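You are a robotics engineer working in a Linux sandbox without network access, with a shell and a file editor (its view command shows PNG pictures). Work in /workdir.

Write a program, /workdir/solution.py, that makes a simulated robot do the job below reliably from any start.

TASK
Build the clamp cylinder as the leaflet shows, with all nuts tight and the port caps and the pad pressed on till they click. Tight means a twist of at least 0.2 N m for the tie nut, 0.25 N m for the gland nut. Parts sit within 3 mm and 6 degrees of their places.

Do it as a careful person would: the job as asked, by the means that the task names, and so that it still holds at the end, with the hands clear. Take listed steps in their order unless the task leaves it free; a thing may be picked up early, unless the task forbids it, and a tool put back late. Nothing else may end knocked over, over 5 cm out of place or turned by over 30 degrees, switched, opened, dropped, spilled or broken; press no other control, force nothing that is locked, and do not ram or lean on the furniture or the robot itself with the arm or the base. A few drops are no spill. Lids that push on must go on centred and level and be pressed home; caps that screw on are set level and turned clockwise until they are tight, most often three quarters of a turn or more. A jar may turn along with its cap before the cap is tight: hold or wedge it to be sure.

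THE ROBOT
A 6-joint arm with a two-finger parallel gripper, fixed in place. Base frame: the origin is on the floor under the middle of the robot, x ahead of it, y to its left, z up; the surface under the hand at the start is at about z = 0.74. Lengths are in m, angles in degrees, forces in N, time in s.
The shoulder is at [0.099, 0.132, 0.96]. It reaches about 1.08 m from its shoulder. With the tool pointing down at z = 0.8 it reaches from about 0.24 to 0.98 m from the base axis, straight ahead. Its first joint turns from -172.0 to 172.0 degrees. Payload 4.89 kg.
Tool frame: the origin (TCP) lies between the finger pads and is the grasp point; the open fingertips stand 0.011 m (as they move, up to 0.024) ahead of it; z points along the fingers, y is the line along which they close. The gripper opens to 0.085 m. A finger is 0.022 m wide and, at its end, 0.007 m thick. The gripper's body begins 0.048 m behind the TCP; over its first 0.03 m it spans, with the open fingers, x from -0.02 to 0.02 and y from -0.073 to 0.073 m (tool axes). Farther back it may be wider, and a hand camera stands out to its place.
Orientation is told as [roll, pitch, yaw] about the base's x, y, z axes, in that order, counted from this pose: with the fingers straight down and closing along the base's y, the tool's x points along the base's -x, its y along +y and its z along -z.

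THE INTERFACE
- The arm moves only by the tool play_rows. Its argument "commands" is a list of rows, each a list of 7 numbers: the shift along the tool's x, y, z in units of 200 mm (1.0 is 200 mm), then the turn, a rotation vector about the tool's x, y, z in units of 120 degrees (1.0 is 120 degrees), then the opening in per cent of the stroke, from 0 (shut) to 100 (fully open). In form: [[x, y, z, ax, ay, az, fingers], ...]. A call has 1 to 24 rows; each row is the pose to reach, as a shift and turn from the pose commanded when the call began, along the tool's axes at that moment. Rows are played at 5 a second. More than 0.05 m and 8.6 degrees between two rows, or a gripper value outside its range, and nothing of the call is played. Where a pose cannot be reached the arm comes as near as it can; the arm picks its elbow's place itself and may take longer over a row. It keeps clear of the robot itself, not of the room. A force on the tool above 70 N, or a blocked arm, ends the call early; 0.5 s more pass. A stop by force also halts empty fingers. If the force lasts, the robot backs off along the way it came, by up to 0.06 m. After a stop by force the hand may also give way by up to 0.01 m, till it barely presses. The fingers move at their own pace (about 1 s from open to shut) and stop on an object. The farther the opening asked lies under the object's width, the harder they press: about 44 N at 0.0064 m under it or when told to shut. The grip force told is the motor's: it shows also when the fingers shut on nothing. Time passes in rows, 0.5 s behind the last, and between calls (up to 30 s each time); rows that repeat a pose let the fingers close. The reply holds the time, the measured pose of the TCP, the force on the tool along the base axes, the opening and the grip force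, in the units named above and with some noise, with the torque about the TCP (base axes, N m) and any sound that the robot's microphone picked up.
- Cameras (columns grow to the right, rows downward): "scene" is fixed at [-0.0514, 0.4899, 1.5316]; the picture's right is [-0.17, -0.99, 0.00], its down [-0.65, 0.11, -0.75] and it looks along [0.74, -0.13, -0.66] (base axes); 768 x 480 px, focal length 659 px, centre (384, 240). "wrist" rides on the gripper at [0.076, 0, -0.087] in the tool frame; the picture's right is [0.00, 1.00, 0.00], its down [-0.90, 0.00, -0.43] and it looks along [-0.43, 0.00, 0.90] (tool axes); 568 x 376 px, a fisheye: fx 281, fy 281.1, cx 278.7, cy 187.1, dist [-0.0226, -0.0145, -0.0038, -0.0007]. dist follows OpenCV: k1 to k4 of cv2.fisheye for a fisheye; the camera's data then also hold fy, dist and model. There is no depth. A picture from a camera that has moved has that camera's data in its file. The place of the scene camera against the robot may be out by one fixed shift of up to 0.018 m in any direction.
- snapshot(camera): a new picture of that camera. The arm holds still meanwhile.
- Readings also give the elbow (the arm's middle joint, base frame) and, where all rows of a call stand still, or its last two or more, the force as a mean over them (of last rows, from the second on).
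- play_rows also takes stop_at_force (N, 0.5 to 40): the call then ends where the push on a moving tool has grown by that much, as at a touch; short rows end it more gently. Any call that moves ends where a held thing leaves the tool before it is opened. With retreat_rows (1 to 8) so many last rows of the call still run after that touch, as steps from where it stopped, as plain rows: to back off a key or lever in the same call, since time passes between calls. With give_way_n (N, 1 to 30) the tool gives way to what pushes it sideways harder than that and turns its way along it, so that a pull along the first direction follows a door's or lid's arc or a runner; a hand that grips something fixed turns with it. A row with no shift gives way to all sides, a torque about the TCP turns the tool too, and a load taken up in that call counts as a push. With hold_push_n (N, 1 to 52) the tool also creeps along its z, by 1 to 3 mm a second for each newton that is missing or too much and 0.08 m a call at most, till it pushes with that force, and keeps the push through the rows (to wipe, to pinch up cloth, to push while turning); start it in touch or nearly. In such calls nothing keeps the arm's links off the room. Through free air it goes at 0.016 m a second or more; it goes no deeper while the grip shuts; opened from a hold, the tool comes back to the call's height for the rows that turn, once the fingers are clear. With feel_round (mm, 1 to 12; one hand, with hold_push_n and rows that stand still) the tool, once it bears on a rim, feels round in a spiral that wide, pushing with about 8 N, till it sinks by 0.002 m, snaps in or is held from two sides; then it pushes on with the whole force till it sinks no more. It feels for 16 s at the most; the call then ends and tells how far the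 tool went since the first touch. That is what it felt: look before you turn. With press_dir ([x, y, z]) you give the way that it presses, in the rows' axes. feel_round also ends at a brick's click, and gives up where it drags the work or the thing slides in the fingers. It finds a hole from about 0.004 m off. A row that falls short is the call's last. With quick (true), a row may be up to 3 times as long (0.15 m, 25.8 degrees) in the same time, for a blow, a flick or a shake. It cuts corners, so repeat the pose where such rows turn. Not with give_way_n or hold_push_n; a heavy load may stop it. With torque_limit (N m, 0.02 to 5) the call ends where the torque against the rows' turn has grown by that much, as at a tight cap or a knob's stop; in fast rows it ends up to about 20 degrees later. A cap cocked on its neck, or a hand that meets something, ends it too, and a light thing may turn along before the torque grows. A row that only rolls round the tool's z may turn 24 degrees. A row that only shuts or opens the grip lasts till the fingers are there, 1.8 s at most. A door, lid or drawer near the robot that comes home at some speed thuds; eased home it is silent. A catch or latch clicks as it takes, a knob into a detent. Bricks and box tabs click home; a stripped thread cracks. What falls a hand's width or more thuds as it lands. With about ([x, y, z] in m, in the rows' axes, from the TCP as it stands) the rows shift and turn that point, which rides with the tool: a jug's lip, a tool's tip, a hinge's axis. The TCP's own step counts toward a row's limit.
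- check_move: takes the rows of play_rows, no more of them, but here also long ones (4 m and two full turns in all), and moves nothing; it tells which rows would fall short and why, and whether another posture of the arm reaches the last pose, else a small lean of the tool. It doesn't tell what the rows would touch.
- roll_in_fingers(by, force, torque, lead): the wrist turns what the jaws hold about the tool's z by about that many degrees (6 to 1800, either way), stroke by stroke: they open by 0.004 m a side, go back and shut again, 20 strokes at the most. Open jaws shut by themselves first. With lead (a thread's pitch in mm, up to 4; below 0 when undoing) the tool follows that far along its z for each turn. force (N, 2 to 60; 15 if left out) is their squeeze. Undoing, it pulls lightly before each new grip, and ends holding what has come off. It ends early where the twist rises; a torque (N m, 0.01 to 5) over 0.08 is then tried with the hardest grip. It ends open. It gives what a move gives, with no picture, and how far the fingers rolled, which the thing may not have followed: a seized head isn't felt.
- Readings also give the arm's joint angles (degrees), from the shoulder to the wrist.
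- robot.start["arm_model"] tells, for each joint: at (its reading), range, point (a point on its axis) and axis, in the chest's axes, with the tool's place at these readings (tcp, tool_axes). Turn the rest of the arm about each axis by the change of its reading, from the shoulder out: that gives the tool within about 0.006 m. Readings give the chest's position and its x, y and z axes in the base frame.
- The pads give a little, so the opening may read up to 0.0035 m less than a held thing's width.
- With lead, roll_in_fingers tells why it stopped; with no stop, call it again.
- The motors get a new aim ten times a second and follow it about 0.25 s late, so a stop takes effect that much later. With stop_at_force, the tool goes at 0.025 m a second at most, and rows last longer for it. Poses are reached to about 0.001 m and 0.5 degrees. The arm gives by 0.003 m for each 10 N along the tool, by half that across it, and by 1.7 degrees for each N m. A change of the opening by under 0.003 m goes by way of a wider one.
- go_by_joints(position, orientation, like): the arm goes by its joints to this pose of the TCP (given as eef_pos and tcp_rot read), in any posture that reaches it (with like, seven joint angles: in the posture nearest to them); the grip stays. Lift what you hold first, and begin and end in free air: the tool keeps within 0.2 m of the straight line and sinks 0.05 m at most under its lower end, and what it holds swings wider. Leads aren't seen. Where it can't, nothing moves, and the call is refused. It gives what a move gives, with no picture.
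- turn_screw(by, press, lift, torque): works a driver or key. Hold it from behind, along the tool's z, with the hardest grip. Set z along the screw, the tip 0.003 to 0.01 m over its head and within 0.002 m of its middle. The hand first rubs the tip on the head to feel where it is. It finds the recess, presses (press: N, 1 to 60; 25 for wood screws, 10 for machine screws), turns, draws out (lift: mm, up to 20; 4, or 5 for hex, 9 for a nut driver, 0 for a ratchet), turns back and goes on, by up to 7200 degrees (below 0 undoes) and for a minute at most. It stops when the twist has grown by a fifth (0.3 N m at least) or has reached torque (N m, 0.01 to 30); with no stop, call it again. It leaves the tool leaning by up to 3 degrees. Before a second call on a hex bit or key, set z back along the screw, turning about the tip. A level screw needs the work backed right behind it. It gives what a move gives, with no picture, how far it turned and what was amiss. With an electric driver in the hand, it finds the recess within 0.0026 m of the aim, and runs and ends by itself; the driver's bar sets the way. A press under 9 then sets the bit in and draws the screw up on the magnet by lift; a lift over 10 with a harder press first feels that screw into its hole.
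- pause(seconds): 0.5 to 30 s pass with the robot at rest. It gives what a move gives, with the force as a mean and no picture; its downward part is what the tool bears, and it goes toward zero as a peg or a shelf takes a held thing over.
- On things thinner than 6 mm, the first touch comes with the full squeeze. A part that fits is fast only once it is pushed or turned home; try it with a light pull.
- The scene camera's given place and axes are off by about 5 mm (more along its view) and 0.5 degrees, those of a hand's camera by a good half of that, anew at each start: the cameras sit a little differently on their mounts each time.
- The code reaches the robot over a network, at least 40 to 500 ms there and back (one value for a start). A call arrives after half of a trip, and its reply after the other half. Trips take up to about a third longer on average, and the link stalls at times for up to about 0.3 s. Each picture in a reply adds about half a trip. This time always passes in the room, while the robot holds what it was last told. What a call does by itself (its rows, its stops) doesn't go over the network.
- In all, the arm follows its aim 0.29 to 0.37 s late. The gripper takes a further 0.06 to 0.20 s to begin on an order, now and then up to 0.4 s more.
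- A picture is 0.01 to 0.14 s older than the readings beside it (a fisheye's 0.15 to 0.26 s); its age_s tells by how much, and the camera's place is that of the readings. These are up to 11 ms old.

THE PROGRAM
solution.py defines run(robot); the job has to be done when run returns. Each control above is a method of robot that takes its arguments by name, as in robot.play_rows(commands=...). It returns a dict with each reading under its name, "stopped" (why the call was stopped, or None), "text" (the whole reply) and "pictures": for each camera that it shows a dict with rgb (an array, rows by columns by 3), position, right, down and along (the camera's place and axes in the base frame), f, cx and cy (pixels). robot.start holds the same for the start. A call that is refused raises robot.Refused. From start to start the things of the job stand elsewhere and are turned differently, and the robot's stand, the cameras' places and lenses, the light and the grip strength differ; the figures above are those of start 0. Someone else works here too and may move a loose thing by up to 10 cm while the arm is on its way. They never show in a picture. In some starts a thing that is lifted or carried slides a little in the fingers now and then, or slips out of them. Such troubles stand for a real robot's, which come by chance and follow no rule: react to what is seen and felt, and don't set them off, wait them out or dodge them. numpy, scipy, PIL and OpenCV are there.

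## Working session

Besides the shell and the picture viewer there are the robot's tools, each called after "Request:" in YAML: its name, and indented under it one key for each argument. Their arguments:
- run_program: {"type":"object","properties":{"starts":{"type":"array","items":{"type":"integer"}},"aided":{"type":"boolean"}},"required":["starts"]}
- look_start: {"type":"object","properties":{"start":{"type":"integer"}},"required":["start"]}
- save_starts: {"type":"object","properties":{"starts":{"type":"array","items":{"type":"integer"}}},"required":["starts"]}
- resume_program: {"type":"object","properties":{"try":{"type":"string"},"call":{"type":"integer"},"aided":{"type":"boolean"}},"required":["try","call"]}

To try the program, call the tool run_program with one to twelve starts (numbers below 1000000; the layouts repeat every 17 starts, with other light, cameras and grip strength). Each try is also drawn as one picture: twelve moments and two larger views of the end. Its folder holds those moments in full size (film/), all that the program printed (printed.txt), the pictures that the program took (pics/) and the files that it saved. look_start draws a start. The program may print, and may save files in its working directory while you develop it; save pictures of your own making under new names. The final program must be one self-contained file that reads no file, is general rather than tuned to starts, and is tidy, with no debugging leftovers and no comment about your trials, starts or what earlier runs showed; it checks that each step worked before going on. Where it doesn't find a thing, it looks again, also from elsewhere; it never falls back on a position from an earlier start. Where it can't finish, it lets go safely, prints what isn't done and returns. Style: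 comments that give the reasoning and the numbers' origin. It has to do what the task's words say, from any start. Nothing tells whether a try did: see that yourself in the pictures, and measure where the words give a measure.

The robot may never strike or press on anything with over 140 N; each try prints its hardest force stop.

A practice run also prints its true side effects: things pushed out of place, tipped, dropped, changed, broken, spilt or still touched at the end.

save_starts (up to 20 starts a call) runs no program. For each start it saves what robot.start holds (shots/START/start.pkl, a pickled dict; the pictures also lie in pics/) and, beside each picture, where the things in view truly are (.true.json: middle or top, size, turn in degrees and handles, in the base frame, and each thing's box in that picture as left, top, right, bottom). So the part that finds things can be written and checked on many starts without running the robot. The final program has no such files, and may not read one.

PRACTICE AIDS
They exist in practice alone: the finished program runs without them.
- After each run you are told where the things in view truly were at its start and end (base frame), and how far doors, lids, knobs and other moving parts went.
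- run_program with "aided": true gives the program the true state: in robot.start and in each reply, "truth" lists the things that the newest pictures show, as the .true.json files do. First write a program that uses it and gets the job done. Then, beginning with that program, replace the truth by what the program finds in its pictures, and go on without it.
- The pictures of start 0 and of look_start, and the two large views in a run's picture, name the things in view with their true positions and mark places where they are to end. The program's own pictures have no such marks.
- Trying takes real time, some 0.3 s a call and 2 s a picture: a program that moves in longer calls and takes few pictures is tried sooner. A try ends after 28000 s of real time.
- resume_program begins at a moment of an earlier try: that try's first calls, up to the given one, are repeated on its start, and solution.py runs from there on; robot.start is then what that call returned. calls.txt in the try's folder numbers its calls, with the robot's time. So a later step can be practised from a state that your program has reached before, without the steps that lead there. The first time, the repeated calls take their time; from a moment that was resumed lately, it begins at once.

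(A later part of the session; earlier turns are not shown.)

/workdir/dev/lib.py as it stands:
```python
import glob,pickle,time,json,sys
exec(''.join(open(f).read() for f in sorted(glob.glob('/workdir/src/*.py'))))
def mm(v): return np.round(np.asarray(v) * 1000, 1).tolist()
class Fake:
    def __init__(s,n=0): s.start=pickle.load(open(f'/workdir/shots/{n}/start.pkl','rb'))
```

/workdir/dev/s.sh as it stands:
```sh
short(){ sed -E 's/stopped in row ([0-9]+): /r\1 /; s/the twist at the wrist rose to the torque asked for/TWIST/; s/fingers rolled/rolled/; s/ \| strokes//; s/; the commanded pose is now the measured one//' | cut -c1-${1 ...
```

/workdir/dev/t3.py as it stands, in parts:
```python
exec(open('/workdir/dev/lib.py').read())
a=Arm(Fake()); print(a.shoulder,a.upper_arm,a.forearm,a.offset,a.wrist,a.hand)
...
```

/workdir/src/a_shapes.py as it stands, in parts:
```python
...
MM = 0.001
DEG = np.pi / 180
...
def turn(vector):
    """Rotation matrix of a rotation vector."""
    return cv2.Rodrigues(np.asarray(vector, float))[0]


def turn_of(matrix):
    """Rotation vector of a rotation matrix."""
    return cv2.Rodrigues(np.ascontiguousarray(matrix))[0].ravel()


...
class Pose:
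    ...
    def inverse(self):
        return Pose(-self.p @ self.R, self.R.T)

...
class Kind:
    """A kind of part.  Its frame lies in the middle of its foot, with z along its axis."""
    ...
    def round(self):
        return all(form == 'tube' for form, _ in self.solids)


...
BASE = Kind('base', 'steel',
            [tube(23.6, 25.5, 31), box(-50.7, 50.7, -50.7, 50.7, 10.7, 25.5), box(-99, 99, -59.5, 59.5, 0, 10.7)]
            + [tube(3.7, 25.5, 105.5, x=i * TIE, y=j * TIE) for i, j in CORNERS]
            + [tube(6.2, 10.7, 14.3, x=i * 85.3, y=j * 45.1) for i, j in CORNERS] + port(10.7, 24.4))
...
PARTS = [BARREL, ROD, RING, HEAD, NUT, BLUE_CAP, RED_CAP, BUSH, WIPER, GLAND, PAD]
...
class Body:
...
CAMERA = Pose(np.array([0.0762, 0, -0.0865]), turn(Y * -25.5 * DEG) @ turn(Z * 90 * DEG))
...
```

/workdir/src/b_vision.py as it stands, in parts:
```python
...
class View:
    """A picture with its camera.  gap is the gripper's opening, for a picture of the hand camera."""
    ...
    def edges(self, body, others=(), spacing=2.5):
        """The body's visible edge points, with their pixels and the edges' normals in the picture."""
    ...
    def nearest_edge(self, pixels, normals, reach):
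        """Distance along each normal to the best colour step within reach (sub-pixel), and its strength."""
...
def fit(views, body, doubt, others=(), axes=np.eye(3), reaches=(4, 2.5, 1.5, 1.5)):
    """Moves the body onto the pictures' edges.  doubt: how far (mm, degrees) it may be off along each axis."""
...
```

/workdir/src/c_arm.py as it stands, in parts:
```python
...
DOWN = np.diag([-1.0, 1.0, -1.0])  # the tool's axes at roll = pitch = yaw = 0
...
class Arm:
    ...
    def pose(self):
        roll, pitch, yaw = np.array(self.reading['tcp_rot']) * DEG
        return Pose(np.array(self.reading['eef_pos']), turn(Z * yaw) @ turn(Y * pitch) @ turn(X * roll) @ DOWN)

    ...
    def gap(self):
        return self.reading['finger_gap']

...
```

```bash
cd /workdir; . dev/s.sh; sed -n '/pick gland bush/,/placed gland bush/p' runs/011_start2/trace.txt | short 330; sed -n '/pick gland bush/,/placed gland bush/p' runs/011_start5/trace.txt | short 200 | head -24; for s in 0 1 2 5; do grep -h "placed" runs/011_start$s/trace.txt | sed 's/.*placed //' | tr '\n' ';'; echo; done
```

```text
   # pick gland bush [481.0, 511.3, 739.3] moved [0.7, 0.3, 0.0] 0.55 225 0 49.0
324 t1204/1579 play 2  tcp [-201.4, 209.7, 57.3] [0.0, -0.1, 45.1] F [0.8, -0.8, 0.0] T [0.0, 0.0, 0.0] g 48.9 0 
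325 t1206/1581 play 6 stop_at_f=5 tcp [-200.8, 208.6, 40.9] [0.0, -0.1, 45.1] F [0.5, -0.6, -0.1] T [0.0, 0.03, 0.0] g 48.9 0 
326 t1208/1583 play 2  tcp [-200.8, 208.6, 41.0] [0.0, -0.1, 45.1] F [-0.2, -0.1, 0.2] T [-0.0, -0.03, -0.04] g 32.7 33 
   # gap 0.0327 held [0.5, 0.0, 40.9]
327 t1211/1588 play 13  foot [-0.5, -0.8, 172.5] [0.0, -0.2, 89.9] F [-0.5, 0.1, -0.6] T [0.03, -0.0, 0.03] g 32.7 33 
328 snap 60
   # in hand [-0.1, 0.5, 40.9] [0. 0. 0.] 0.51
   # in hand [-0.7, 0.5, 41.5] [ 0.08 -0.67 -0.  ] 0.52
   #   base [-0.2, -0.6, 0.0] 0.5
329 t1212/1592 play 2  foot [-0.4, -0.9, 160.8] [0.0, -0.1, 89.9] F [0.2, -0.6, -1.3] T [-0.02, 0.02, 0.0] g 32.7 33 
330 t1214/1593 play 2  foot [0.2, 0.7, 160.6] [0.0, -0.1, 90.4] F [-0.6, -0.5, -0.8] T [0.01, -0.05, -0.01] g 32.7 33 
331 t1215/1594 play 2  foot [0.8, -0.3, 160.1] [0.0, -0.1, 90.4] F [-0.8, -0.2, -0.3] T [0.06, -0.04, 0.0] g 32.7 33 
332 t1216/1596 play 2  foot [0.7, -0.4, 161.0] [0.0, -0.1, 90.4] F [-0.1, -0.1, -0.9] T [-0.01, -0.03, -0.02] g 32.7 33 
333 t1221/1605 play 24 stop_at_f=6 foot [1.2, 0.1, 114.7] [0.0, -0.2, 90.4] F [-0.1, 0.2, -1.5] T [0.01, 0.01, 0.02] g 32.7 33 
334 t1223/1609 play 12 stop_at_f=6 foot [0.0, -0.4, 108.6] [-0.2, -0.4, 90.4] F [0.1, -0.5, -1.6] T [-0.03, 0.0, 0.01] g 32.7 33 r6 FORCE
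   # STUCK at 108.60078810905904
335 t1231/1630 play 2 hold_push=12 feel_roun=3 foot [-0.4, -1.7, 95.3] [0.1, 0.7, 91.0] F [-1.7, -0.8, 5.9] T [-0.0, -0.01, 0.01] g 32.7 33 the tool went since the first touch: [0.0007, 0.0015, -0.0007] | r2 it sank and bears again, or is held from two sides
336 t1232/1632 play 3 stop_at_f=6 foot [-0.4, -1.7, 95.1] [0.1, 0.6, 91.0] F [0.4, 2.6, 5.5] T [0.0, 0.01, -0.01] g 32.7 33 
337 t1234/1635 play 2  foot [-0.4, -1.5, 95.2] [0.1, 0.7, 91.0] F [0.0, 0.2, 0.1] T [-0.02, -0.01, 0.0] g 43.5 0 
338 t1235/1636 play 3  tcp [-1.4, -3.2, 195.9] [0.1, 0.7, 91.0] F [-0.1, -1.0, 0.2] T [0.03, -0.02, -0.01] g 43.5 0 
339 snap 61
   # placed gland bush [-0.2, -0.3, 95.6] 0.6
   # pick gland bush [723.8, 782.4, 739.1] moved [0.3, 2.1, 0.0] 0.56 255 34 49.0
297 t1215/1603 play 2  tcp [-339.6, -103.9, 50.7] [0.3, -33.9, 74.8] F [0.2, 0.4, 0.5] T [0.0, 0.0, 0.0] g 48.9 0 
298 t1217/1604 play 5 stop_at_f=5 tcp [-341.2, -103.8, 36.2] [0.3, -33.9, 74.8] F [0.2, -0.2, 0.1] T [0.02, 0.01, -0.03] g 48.9 0 
299 t1218/1606 play 2  tcp [-341.1, -103.8, 36.5] [0.3, -34.0, 74.8] F [0.2, -0.1, 0.1] T [-0.06, 0.01, -0.02] g 31.7 30 
   # gap 0.0317 held [12.5, 0.0, 35.7]
300 t1223/1614 play 17  foot [-89.1, 112.4, 7.2] [0.0, -33.8, 74.7] F [-0.6, -0.3, -1.6] T [0.03, -0.01, -0.02] g 31.7 30 
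301 t1226/1618 play 8 stop_at_f=4 foot [-89.1, 112.0, 0.1] [0.1, -33.9, 74.7] F [0.3, 0.1, 0.4] T [-0.04, -0.02, -0.01] g 31.7 30 r8 FORCE
302 t1227/1619 play 2  foot [-89.2, 112.1, 0.1] [0.0, -33.9, 74.7] F [0.0, 0.0, -0.1] T [-0.0, 0.01, 0.01] g 43.5 0 
303 t1229/1620 play 3  tcp [-86.5, 121.5, 96.6] [0.0, -33.9, 74.7] F [0.6, 0.1, -0.2] T [-0.02, -0.01, 0.0] g 43.5 0 
304 t1231/1622 play 8  tcp [-89.5, 112.0, 100.3] [0.1, -0.1, 60.0] F [0.2, -0.3, -0.7] T [0.01, 0.01, -0.01] g 49.4 0 
305 snap 59
   # pick gland bush [469.8, 557.2, 739.1] moved [0.3, -0.6, 0.0] 0.57 240 0 49.0
306 t1233/1626 play 3  tcp [-89.4, 112.5, 55.1] [0.1, -0.2, 60.0] F [0.9, 0.0, 0.2] T [0.0, 0.0, 0.01] g 49.4 0 
307 t1235/1627 play 5 stop_at_f=5 tcp [-90.3, 113.2, 40.3] [0.1, -0.2, 60.0] F [0.1, 0.5, 0.0] T [0.03, 0.03, -0.01] g 49.4 0 
308 t1237/1629 play 2  tcp [-90.3, 113.2, 40.4] [0.1, -0.2, 60.0] F [0.2, -0.1, 0.4] T [-0.04, -0.03, 0.02] g 32.7 30 
   # gap 0.0327 held [0.1, 0.0, 40.4]
309 t1240/1632 play 10  foot [-0.5, -0.2, 170.9] [0.3, -0.2, 89.6] F [0.8, -0.3, -1.0] T [0.02, 0.01, 0.05] g 32.7 29 
310 snap 60
   # in hand [0.3, -0.3, 40.4] [0. 0. 0.] 0.51
   # in hand [-0.8, -0.3, 41.6] [-0.03 -0.91  0.  ] 0.52
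   #   base [0.1, -0.7, 0.0] 0.47
311 t1242/1637 play 2  foot [-0.7, -0.0, 161.0] [0.2, -0.2, 89.5] F [1.2, 0.5, -1.1] T [-0.02, -0.01, -0.02] g 32.7 30 
312 t1243/1639 play 2  foot [0.2, -0.7, 160.9] [0.2, -0.2, 90.1] F [0.6, 0.4, -1.4] T [-0.03, 0.01, -0.02] g 32.7 30 
313 t1244/1641 play 2  foot [-0.1, 0.4, 160.5] [0.2, -0.2, 90.0] F [0.3, 0.4, 0.0] T [0.01, -0.01, 0.01] g 32.7 30 
barrel [-0.1, 0.6, 27.0] 0.68;piston rod [-0.2, 1.2, 32.0] 0.46;stop ring [-0.4, 0.3, 51.8] 0.53;head [0.9, -0.0, 76.9] 0.53;blue port cap [77.1, 0.0, 29.2] 0.44;red port cap [-76.0, 0.5, 100.0] 0.53;gland bush [-0.5, -0.1, 95.4] 0.61;wiper [-0.9, 0.0, 118.9] 0.5;gland nut [0.6, -0.5, 104.1] 0.68;clamp pad [-0.5, 0.3, 148.6] 0.59;
barrel [0.4, 0.6, 27.3] 0.71;piston rod [-0.2, 0.5, 31.9] 0.46;stop ring [0.0, 0.1, 51.9] 0.55;head [-0.9, 0.7, 76.6] 0.48;
barrel [-0.6, 0.4, 26.9] 0.68;piston rod [0.5, 0.0, 32.1] 0.47;stop ring [-0.7, -0.1, 51.3] 0.56;head [0.5, -0.3, 77.4] 0.47;blue port cap [76.4, -0.3, 28.5] 0.46;red port cap [-76.6, 0.7, 100.0] 0.54;gland bush [-0.2, -0.3, 95.6] 0.6;wiper [-0.4, 0.2, 119.3] 0.51;gland nut [-0.5, -0.2, 104.6] 0.74;clamp pad [0.2, 0.1, 149.0] 0.61;
barrel [0.3, 0.2, 26.8] 0.68;piston rod [-0.3, 0.4, 32.3] 0.47;stop ring [-0.5, 0.9, 51.4] 0.57;head [-0.1, -0.2, 75.9] 0.53;blue port cap [76.8, 0.6, 29.0] 0.47;red port cap [-76.6, 0.7, 99.2] 0.51;gland bush [-0.7, 0.6, 95.3] 0.59;wiper [-0.5, -0.2, 118.8] 0.47;gland nut [-0.1, 0.2, 104.4] 0.69;clamp pad [-0.6, 0.6, 148.0] -0.01;
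```

```bash
cd /workdir; cat > dev/m6.py <<'E'
exec(open('/workdir/dev/lib.py').read())
from scipy.optimize import least_squares
K={k.name:k for k in PARTS+[BASE]}
def unpack(t): return t and Body(K[t[0]], Pose(t[1], t[2]), t[3])
def pose_of(rd):
    ro,pi,ya=np.array(rd['tcp_rot'])*DEG; return Pose(np.array(rd['eef_pos']),turn(Z*ya)@turn(Y*pi)@turn(X*ro)@DOWN)
data={k:[] for k in K}
for run in sys.argv[1:]:
    for l in pickle.load(open(f'runs/{run}/log.pkl','rb')):
        st=l['state']
        if not st or l['pic'].get('model')!='fisheye': continue
        tool=pose_of(l['read']); gap=l['read']['finger_gap']; base=unpack(st['mounted'][0])
        if st['held'] and gap>0.01:
            b=unpack(st['held']); b=Body(b.kind,tool@b.pose); tag='hand'
        else:
            L=[unpack(t) for t in st['loose']]
            L=[b for b in L if np.linalg.norm((b.pose.p-tool.p)[:2])<0.01]
            if not L: continue
            b=L[0]; tag='bench'
        if not b.kind.round or len(data[b.kind.name])>24: continue
        v=View(l['pic'],gap,Pose(*st['mount']))
        b=fit([v],b,(3,3,0,0,0,0))
        if b.score>0.35: data[b.kind.name].append((v,b,tag))
for name,D in data.items():
    if not D: continue
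    kind=K[name]
    idx=[(i,c) for i,(f,s) in enumerate(kind.solids) for c in (2,3,5) if s[c]>0]
    def make(x):
        S=[(f,s.copy()) for f,s in kind.solids]
        for (i,c),d in zip(idx,x):
            old=kind.solids[i][1][c]; S[i][1][c]=old+d*MM
            if c==5:
                for f,s in S:
                    if abs(s[4]-old)<1e-6: s[4]=old+d*MM
        return Kind(kind.name,kind.colour,S,kind.width,kind.tips)
    def score(x):
        k=make(x); return np.mean([fit([v],Body(k,b.pose),(2,2,0,0,0,0),reaches=(1.5,)).score for v,b,t in D])
    def cost(x):
        k=make(x); c=[]
        for v,b,t in D:
            bb=fit([v],Body(k,b.pose),(2,2,0,0,0,0),reaches=(2,1.5))
            pts,pix,nor=v.edges(bb,(),1.2); d,s=v.nearest_edge(pix,nor,2.5); w=np.where(s>3,np.minimum(s/15,1),0)
            c.append((w*np.log1p((d/0.5)**2)).sum()/w.sum())
        return np.mean(c)
    x=np.zeros(len(idx)); c0=c=cost(x)
    for step in (0.4,0.2,0.1):
        for i in range(len(x)):
            for sg in (1,-1):
                while abs(x[i])<1.5:
                    y=x.copy(); y[i]+=sg*step; cy=cost(y)
                    if cy<c-0.002: x,c=y,cy
                    else: break
    k=make(x)
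    def bias(k):
        o=[]
        for v,b,t in D:
            if t!='hand': continue
            tool=v.told@CAMERA.inverse(); f=fit([v],Body(k,b.pose),(2,2,0,0,0,0)); g=fit([v],f,(3,1,4,.5,3,0),(),tool.R)
            o.append(np.r_[(g.middle-f.middle)@tool.R/MM,turn_of(g.pose.R@f.pose.R.T)@tool.R[:,1]/DEG,(f.middle-b.middle)@tool.R[:,0]/MM])
        return np.round(np.mean(o,0),1).tolist(),np.round(np.std(o,0),1).tolist()
    print(name,len(D),round(c0,3),round(c,3),[mm(s[2:]) for f,s in k.solids]); print('    ',bias(kind),bias(k),flush=True)
E
timeout 570 python3 dev/m6.py 007_start0 011_start0 011_start1 011_start2 011_start5
```

```text
barrel 11 0.989 0.751 [[29.1, 26.0, 0.0, 55.2]]
     ([0.2, 0.1, -0.6, -0.0, 0.1], [0.3, 0.1, 0.9, 0.5, 0.1]) ([0.1, 0.0, -0.3, 0.0, -0.4], [0.1, 0.0, 0.2, 0.2, 0.2])
piston rod 11 0.746 0.685 [[24.0, 0.0, 0.0, 20.3], [7.8, 0.0, 20.3, 116.4], [4.8, 0.0, 116.4, 124.4]]
     ([0.2, 0.0, -0.3, -0.1, -0.0], [0.1, 0.0, 0.1, 0.2, 0.0]) ([0.0, -0.0, -0.3, 0.2, 0.3], [0.1, 0.1, 0.1, 0.1, 0.1])
stop ring 12 0.771 0.642 [[16.0, 8.5, 0.0, 15.1]]
     ([-0.7, 0.1, 0.9, -1.3, -0.0], [0.2, 0.0, 0.2, 0.4, 0.0]) ([0.1, 0.0, -0.2, -1.0, -0.6], [0.1, 0.0, 0.2, 0.6, 0.1])
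tie nut 25 0.641 0.551 [[12.5, 4.3, 0.0, 16.7]]
     ([0.1, 0.0, -0.1, -0.2, -0.0], [0.2, 0.0, 0.2, 0.3, 0.0]) ([0.1, 0.0, -0.1, 0.3, 1.0], [0.2, 0.0, 0.2, 0.3, 0.0])
blue port cap 3 0.564 0.527 [[9.2, 0.0, 0.0, 13.0]]
     (nan, nan) (nan, nan)
red port cap 4 0.643 0.522 [[9.2, 0.0, 0.0, 13.5]]
     ([-0.5, -0.0, 0.7, -0.3, 0.0], [0.0, 0.0, 0.0, 0.0, 0.0]) ([-0.1, 0.0, 0.1, 0.0, -0.2], [0.0, 0.0, 0.0, 0.0, 0.0])
gland bush 7 0.611 0.448 [[16.2, 8.4, 15.4, 23.6], [11.6, 8.8, 0.0, 15.4]]
     ([-0.6, -0.0, 0.7, -0.9, -0.0], [0.2, 0.0, 0.3, 0.2, 0.0]) ([0.2, 0.0, -0.3, -0.0, -0.2], [0.2, 0.0, 0.3, 0.1, 0.0])
wiper 6 0.621 0.599 [[14.3, 9.1, 0.0, 10.9]]
     ([0.6, -0.0, -1.0, -0.5, -0.0], [0.1, 0.0, 0.2, 0.3, 0.0]) ([0.3, -0.0, -0.5, -0.2, 0.0], [0.1, 0.0, 0.2, 0.2, 0.0])
gland nut 6 0.691 0.522 [[22.2, 9.4, 0.0, 32.9]]
     ([1.0, 0.1, -1.0, 1.0, 0.0], [0.1, 0.0, 0.0, 0.1, 0.0]) ([0.2, 0.0, -0.2, 0.5, 0.9], [0.1, 0.0, 0.1, 0.1, 0.0])
clamp pad 5 0.691 0.616 [[14.4, 0.0, 0.0, 16.3]]
     ([0.4, 0.0, -0.7, 2.2, 0.0], [0.1, 0.0, 0.2, 0.1, 0.0]) ([-0.0, 0.0, 0.0, 1.5, 0.2], [0.1, 0.0, 0.2, 0.1, 0.0])
numpy/_core/fromnumeric.py:3860: RuntimeWarning: Mean of empty slice.
  return _methods._mean(a, axis=axis, dtype=dtype,
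numpy/_core/_methods.py:144: RuntimeWarning: invalid value encountered in scalar divide
  ret = ret.dtype.type(ret / rcount)
numpy/_core/_methods.py:222: RuntimeWarning: Degrees of freedom <= 0 for slice
  ret = _var(a, axis=axis, dtype=dtype, out=out, ddof=ddof,
numpy/_core/_methods.py:180: RuntimeWarning: invalid value encountered in divide
  arrmean = um.true_divide(arrmean, div, out=arrmean,
numpy/_core/_methods.py:214: RuntimeWarning: invalid value encountered in scalar divide
  ret = ret.dtype.type(ret / rcount)
```

```bash
cd /workdir; python3 - <<'E'
s=open('dev/m6.py').read()
s=s.replace("for c in (2,3,5) if s[c]>0]","for c in (2,3,4) if (s[c]>0 if c<4 else i==0)]")
s=s.replace("""            if c==5:
                for f,s in S:
                    if abs(s[4]-old)<1e-6: s[4]=old+d*MM""","""            if c==4 and old>0:
                for f,s in S:
                    if abs(s[5]-old)<1e-6: s[5]=old+d*MM""")
open('dev/m6.py','w').write(s)
E
timeout 570 python3 dev/m6.py 007_start0 011_start0 011_start1 011_start2 011_start5 2>/dev/null
```

```text
barrel 11 0.989 0.785 [[29.2, 26.0, -0.5, 54.7]]
     ([0.2, 0.1, -0.6, -0.0, 0.1], [0.3, 0.1, 0.9, 0.5, 0.1]) ([0.3, 0.1, -0.6, 0.0, -0.8], [0.1, 0.1, 0.2, 0.2, 0.2])
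piston rod 11 0.746 0.712 [[24.1, 0.0, 0.0, 19.5], [7.8, 0.0, 19.5, 116.4], [4.7, 0.0, 116.4, 125.0]]
     ([0.2, 0.0, -0.3, -0.1, -0.0], [0.1, 0.0, 0.1, 0.2, 0.0]) ([0.2, -0.0, -0.3, -0.1, 0.1], [0.1, 0.0, 0.1, 0.1, 0.1])
stop ring 12 0.771 0.607 [[15.9, 8.5, 1.4, 16.0]]
     ([-0.7, 0.1, 0.9, -1.3, -0.0], [0.2, 0.0, 0.2, 0.4, 0.0]) ([0.2, 0.0, -0.2, -0.7, 0.2], [0.2, 0.0, 0.3, 0.7, 0.1])
tie nut 25 0.641 0.55 [[12.6, 4.3, -1.6, 15.4]]
     ([0.1, 0.0, -0.1, -0.2, -0.0], [0.2, 0.0, 0.2, 0.3, 0.0]) ([0.4, 0.0, -0.5, 0.1, 0.0], [0.2, 0.0, 0.2, 0.3, 0.0])
blue port cap 3 0.564 0.508 [[9.3, 0.0, 1.6, 13.8]]
     (nan, nan) (nan, nan)
red port cap 4 0.643 0.537 [[9.2, 0.0, 0.5, 13.8]]
     ([-0.5, -0.0, 0.7, -0.3, 0.0], [0.0, 0.0, 0.0, 0.0, 0.0]) ([-0.0, 0.0, 0.0, 0.0, 0.1], [0.0, 0.0, 0.0, 0.0, 0.0])
gland bush 7 0.611 0.462 [[16.1, 8.4, 15.4, 24.0], [11.4, 8.8, 0.0, 15.4]]
     ([-0.6, -0.0, 0.7, -0.9, -0.0], [0.2, 0.0, 0.3, 0.2, 0.0]) ([0.0, -0.0, -0.1, -0.4, 0.0], [0.2, 0.0, 0.3, 0.2, 0.0])
wiper 6 0.621 0.609 [[14.3, 9.0, 0.4, 10.9]]
     ([0.6, -0.0, -1.0, -0.5, -0.0], [0.1, 0.0, 0.2, 0.3, 0.0]) ([0.8, 0.0, -1.2, 0.3, 0.1], [0.2, 0.0, 0.3, 0.2, 0.1])
gland nut 6 0.691 0.525 [[22.4, 9.5, -1.6, 31.8]]
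     ([1.0, 0.1, -1.0, 1.0, 0.0], [0.1, 0.0, 0.0, 0.1, 0.0]) ([0.3, 0.0, -0.3, 0.3, -0.0], [0.0, 0.0, 0.0, 0.0, 0.0])
clamp pad 5 0.691 0.586 [[14.4, 0.0, -1.2, 15.7]]
     ([0.4, 0.0, -0.7, 2.2, 0.0], [0.1, 0.0, 0.2, 0.1, 0.0]) ([-0.1, 0.0, 0.1, 1.0, -0.4], [0.1, 0.0, 0.2, 0.2, 0.0])
```

```bash
cd /workdir && ls && wc -l src/*.py dev/*.py && cat mk.sh && cat src/a_shapes.py
```

```text
__pycache__
dev
mk.sh
pics
runs
shots
solution.py
src
start0
v
  241 src/a_shapes.py
  319 src/b_vision.py
  232 src/c_arm.py
  217 src/d_job.py
   36 dev/base.py
   17 dev/e1.py
    5 dev/lib.py
   20 dev/m1.py
   11 dev/m2.py
   27 dev/m3.py
   51 dev/m4.py
   40 dev/m5.py
   61 dev/m6.py
   40 dev/meas.py
   11 dev/sheet.py
   19 dev/t1.py
   17 dev/t2.py
   18 dev/t3.py
   78 dev/vis.py
   49 dev/wrap.py
    7 dev/x1.py
   28 dev/x2.py
   49 dev/x3.py
   84 dev/x4.py
   55 dev/x5.py
   23 dev/x6.py
 1755 total
#!/bin/bash
cd /workdir; cat src/*.py dev/wrap.py dev/$1.py > solution.py; python3 -m py_compile solution.py
"""Builds the clamp cylinder of the leaflet.

The hand camera is first calibrated on the bolted-down base.  Each part is then found by fitting its outline to
the pictures, picked up, measured again in the fingers, and put on by feel.  Every step is checked in a new
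picture, and by the click or the twist where the job names one.

Lengths are in m unless they are given to tube() or box() or multiplied by MM; angles are in radians.
"""
from dataclasses import dataclass
from functools import cache
from itertools import product

import cv2
import numpy as np
from scipy.ndimage import map_coordinates

MM = 0.001
DEG = np.pi / 180
X, Y, Z = np.eye(3)


class Trouble(Exception):
    """A step did not work; the text says what was seen or felt."""


def turn(vector):
    """Rotation matrix of a rotation vector."""
    return cv2.Rodrigues(np.asarray(vector, float))[0]


def turn_of(matrix):
    """Rotation vector of a rotation matrix."""
    return cv2.Rodrigues(np.ascontiguousarray(matrix))[0].ravel()


def swing(a, b):
    """The smallest rotation vector that takes direction a to direction b."""
    axis = np.cross(a, b)
    sine = np.linalg.norm(axis)
    return axis / max(sine, 1e-12) * np.arctan2(sine, a @ b)


def unit(v):
    return v / (np.linalg.norm(v, axis=-1, keepdims=True) + 1e-12)


def wrap(angle):
    return (angle + np.pi) % (2 * np.pi) - np.pi


def bearing(v):
    return np.arctan2(v[1], v[0])


def heading(angle):
    return np.stack([np.cos(angle), np.sin(angle), np.zeros_like(angle)], -1)


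@dataclass(frozen=True, eq=False)
class Pose:
    p: np.ndarray
    R: np.ndarray

    def world(self, points):
        return np.asarray(points) @ self.R.T + self.p

    def local(self, points):
        return (np.asarray(points) - self.p) @ self.R

    def __matmul__(self, other):
        return Pose(self.world(other.p), self.R @ other.R)

    def inverse(self):
        return Pose(-self.p @ self.R, self.R.T)

    def shifted(self, by):
        return Pose(self.p + by, self.R)

    def turned(self, vector, about):
        R = turn(vector)
        return Pose(about + R @ (self.p - about), R @ self.R)


def upright(p, yaw=0.0):
    return Pose(np.asarray(p, float), turn(Z * yaw))


# ------------------------------------------------------------------------------------------------ the things

def tube(radius, bottom, top, bore=0.0, x=0.0, y=0.0):
    return 'tube', np.array([x, y, radius, bore, bottom, top]) * MM


def box(x0, x1, y0, y1, bottom, top):
    return 'box', np.array([x0, y0, bottom, x1, y1, top]) * MM


def port(bottom, top):
    """The arm, coloured collar and nipple of an air port, on the +x side of a plate."""
    return [box(51, 84.8, -7.2, 7.2, bottom, top), tube(9, top, top + 3.5, x=76.2),
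            tube(5.3, top + 3.5, top + 12.2, x=76.2)]


@dataclass(frozen=True, eq=False)
class Kind:
    """A kind of part.  Its frame lies in the middle of its foot, with z along its axis."""
    name: str
    colour: str
    solids: list      # the first one's upper rim is the ring that the search looks for
    width: float = 0  # between the fingers
    tips: float = 0   # height of the fingertips over the foot when it is held

    @property
    def height(self):
        return max(size[5] for _, size in self.solids)

    @property
    def round(self):
        return all(form == 'tube' for form, _ in self.solids)


# All sizes are in mm, measured by fitting these same outlines to close pictures from many sides.
CORNERS = [(1, 1), (-1, -1), (-1, 1), (1, -1)]  # crosswise, the order in which tie nuts are done up
TIE = 39.1                                      # tie rods stand at (+-TIE, +-TIE)
BASE = Kind('base', 'steel',
            [tube(23.6, 25.5, 31), box(-50.7, 50.7, -50.7, 50.7, 10.7, 25.5), box(-99, 99, -59.5, 59.5, 0, 10.7)]
            + [tube(3.7, 25.5, 105.5, x=i * TIE, y=j * TIE) for i, j in CORNERS]
            + [tube(6.2, 10.7, 14.3, x=i * 85.3, y=j * 45.1) for i, j in CORNERS] + port(10.7, 24.4))
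BARREL = Kind('barrel', 'yellow', [tube(28.8, 0, 54.7, 25.1)], 58 * MM, 30 * MM)
ROD = Kind('piston rod', 'steel', [tube(24, 0, 19.5), tube(7.9, 19.5, 116.4), tube(4.3, 116.4, 125)],
           16 * MM, 85 * MM)
RING = Kind('stop ring', 'steel', [tube(15.9, 0, 16, 8.5)], 32 * MM, 3 * MM)
HEAD = Kind('head', 'steel',
            [tube(17.1, 20.2, 34.3, 12.9), box(-51, 51, -51, 51, 4.6, 20.2)]
            + [tube(4.7, 20.19, 20.2, x=i * TIE, y=j * TIE) for i, j in CORNERS] + port(4.6, 19.3),
            34.5 * MM, 22 * MM)
NUT = Kind('tie nut', 'steel', [tube(12.6, 0, 15.4, 4.3)], 26 * MM, 4.5 * MM)
BLUE_CAP = Kind('blue port cap', 'blue', [tube(9.2, 0, 13.8)], 19 * MM, 3.5 * MM)
RED_CAP = Kind('red port cap', 'red', [tube(9.2, 0, 13.8)], 19 * MM, 3.5 * MM)
BUSH = Kind('gland bush', 'yellow', [tube(16.2, 16.4, 24, 8.4), tube(11.8, 0, 16.4, 8.4)], 33 * MM, 17 * MM)
WIPER = Kind('wiper', 'green', [tube(14.3, 0, 10.9, 8.9)], 29 * MM, 2 * MM)
GLAND = Kind('gland nut', 'steel', [tube(22.4, 0, 31.8, 9.3)], 46 * MM, 12 * MM)
PAD = Kind('clamp pad', 'orange', [tube(14.5, 0, 15.7)], 30 * MM, 3 * MM)
PARTS = [BARREL, ROD, RING, HEAD, NUT, BLUE_CAP, RED_CAP, BUSH, WIPER, GLAND, PAD]


@dataclass(eq=False)
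class Body:
    kind: Kind
    pose: Pose
    score: float = 0.0  # how well the pictures bear it out, see agreement()

    @property
    def middle(self):
        return self.pose.world(Z * self.kind.height / 2)

    def hides(self, points, eye):
        """Which of the points this body hides from the eye."""
        start = self.pose.local(points)
        way = self.pose.local(eye) - start
        way[np.abs(way) < 1e-9] = 1e-9
        skin = 0.15 * MM  # so that a solid does not hide its own edges
        hidden = np.zeros(len(start), bool)
        for form, s in self.kind.solids:
            if form == 'box':
                a, b = (s[:3] + skin - start) / way, (s[3:] - skin - start) / way
                hidden |= np.minimum(a, b).max(1).clip(0) < np.maximum(a, b).min(1).clip(None, 1)
            elif s[5] - s[4] > 2 * skin:
                a, b = (s[4] + skin - start[:, 2]) / way[:, 2], (s[5] - skin - start[:, 2]) / way[:, 2]
                off, flat = start[:, :2] - s[:2], (way[:, :2] ** 2).sum(1)
                mid = -(off * way[:, :2]).sum(1) / flat
                miss = (off ** 2).sum(1) - flat * mid ** 2
                outer, inner = (np.sqrt((r * r - miss).clip(0) / flat) for r in (s[2] - skin, s[3] + skin))
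                enter = np.maximum(np.minimum(a, b), mid - outer).clip(0)
                leave = np.minimum(np.maximum(a, b), mid + outer).clip(None, 1)
                hidden |= (enter < leave) & ((enter < mid - inner) | (leave > mid + inner))
        return hidden

    def outline(self, eye, step):
        """Points on the edges and silhouettes that the eye can see, and the edges' directions."""
        step = 1.25 ** np.round(np.log(step) / np.log(1.25))  # a few fixed steps, so that edge_points() can cache
        points, directions = ([table] for table in edge_points(self.kind, step))
        to_eye = self.pose.local(eye)
        for x, y, radius, _, bottom, top in (size for form, size in self.kind.solids if form == 'tube'):
            away = to_eye[:2] - (x, y)
            grazes = bearing(away) + np.array([-1, 1]) * np.arccos(min(1, radius / (np.hypot(*away) + 1e-9)))
            heights = bottom + shares(top - bottom, step) * (top - bottom)
            points.append((heading(grazes)[:, None] * radius + (x, y, 0) + heights[:, None] * Z).reshape(-1, 3))
            directions.append(np.tile(Z, (2 * len(heights), 1)))
        points = self.pose.world(np.vstack(points))
        seen = ~self.hides(points, eye)
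        return points[seen], np.vstack(directions)[seen] @ self.pose.R.T


def shares(length, step):
    n = max(2, int(length / step))
    return (np.arange(n) + 0.5) / n


@cache
def edge_points(kind, step):
    """Points about a step apart on all edges of a kind of part, and the edges' directions, in its own frame."""
    points, directions = [], []
    for form, s in kind.solids:
        if form == 'box':
            for axis, side in product(range(3), product((0, 1), repeat=2)):
                a, b = (np.where(np.insert(side, axis, end), s[3:], s[:3]) for end in (0, 1))
                points.append(a + shares(np.linalg.norm(b - a), step)[:, None] * (b - a))
                directions.append(np.tile(np.eye(3)[axis], (len(points[-1]), 1)))
        else:
            for radius, z in product(s[2:4][s[2:4] > 0], s[4:6]):
                angles = 2 * np.pi * shares(2 * np.pi * radius, step)
                points.append(heading(angles) * radius + [s[0], s[1], z])
                directions.append(heading(angles + np.pi / 2))
    return np.vstack(points), np.vstack(directions)


# ------------------------------------------------------------------------------------------------ the gripper

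# The hand camera in the tool frame: the data sheet's place and axes (it is tilted by 25.5 degrees).
CAMERA = Pose(np.array([0.0762, 0, -0.0865]), turn(Y * -25.5 * DEG) @ turn(Z * 90 * DEG))
STROKE = 85 * MM


def tip_reach(gap):
    """How far the fingertips stand ahead of the TCP; measured by touching the bench at these openings."""
    return np.interp(gap / MM, [0, 17, 30, 43, 59, 72, 85], [23.9, 24.2, 23.6, 22.2, 19.1, 15.5, 10.7]) * MM


def gripper_pieces(gap):
    """The fingers, links and palm as convex prisms in the tool frame (traced from the hand camera's view)."""
    y, tip = gap / 2 / MM, tip_reach(gap) / MM
    elbow = 68 - 4 * gap / STROKE
    profiles = [(11, [(y, tip), (y + 7, tip), (y + 7, tip - 38), (y, tip - 38)]),
                (9, [(y + 7, tip - 12), (y + 11, tip - 16), (y + 17, tip - 44), (y + 7, tip - 44)]),
                (14, [(y + 7, tip - 42), (y + 31, tip - 47), (y + 31, tip - 58), (y + 7, tip - 52)]),
                (19.5, [(y + 2, tip - 41), (y + 14, tip - 41), (20, -77), (7, -77)]),
                (14, [(y + 32, tip - 50), (y + 20, tip - 50), (elbow - 14, -84), (elbow, -78)]),
                (21, [(0, -62), (30, -62), (elbow - 10, -84), (0, -90)])]
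    return [np.array([[(x, side * a, b) for a, b in profile] for x in (-half, half)]) * MM
            for side in (-1, 1) for half, profile in profiles]
```

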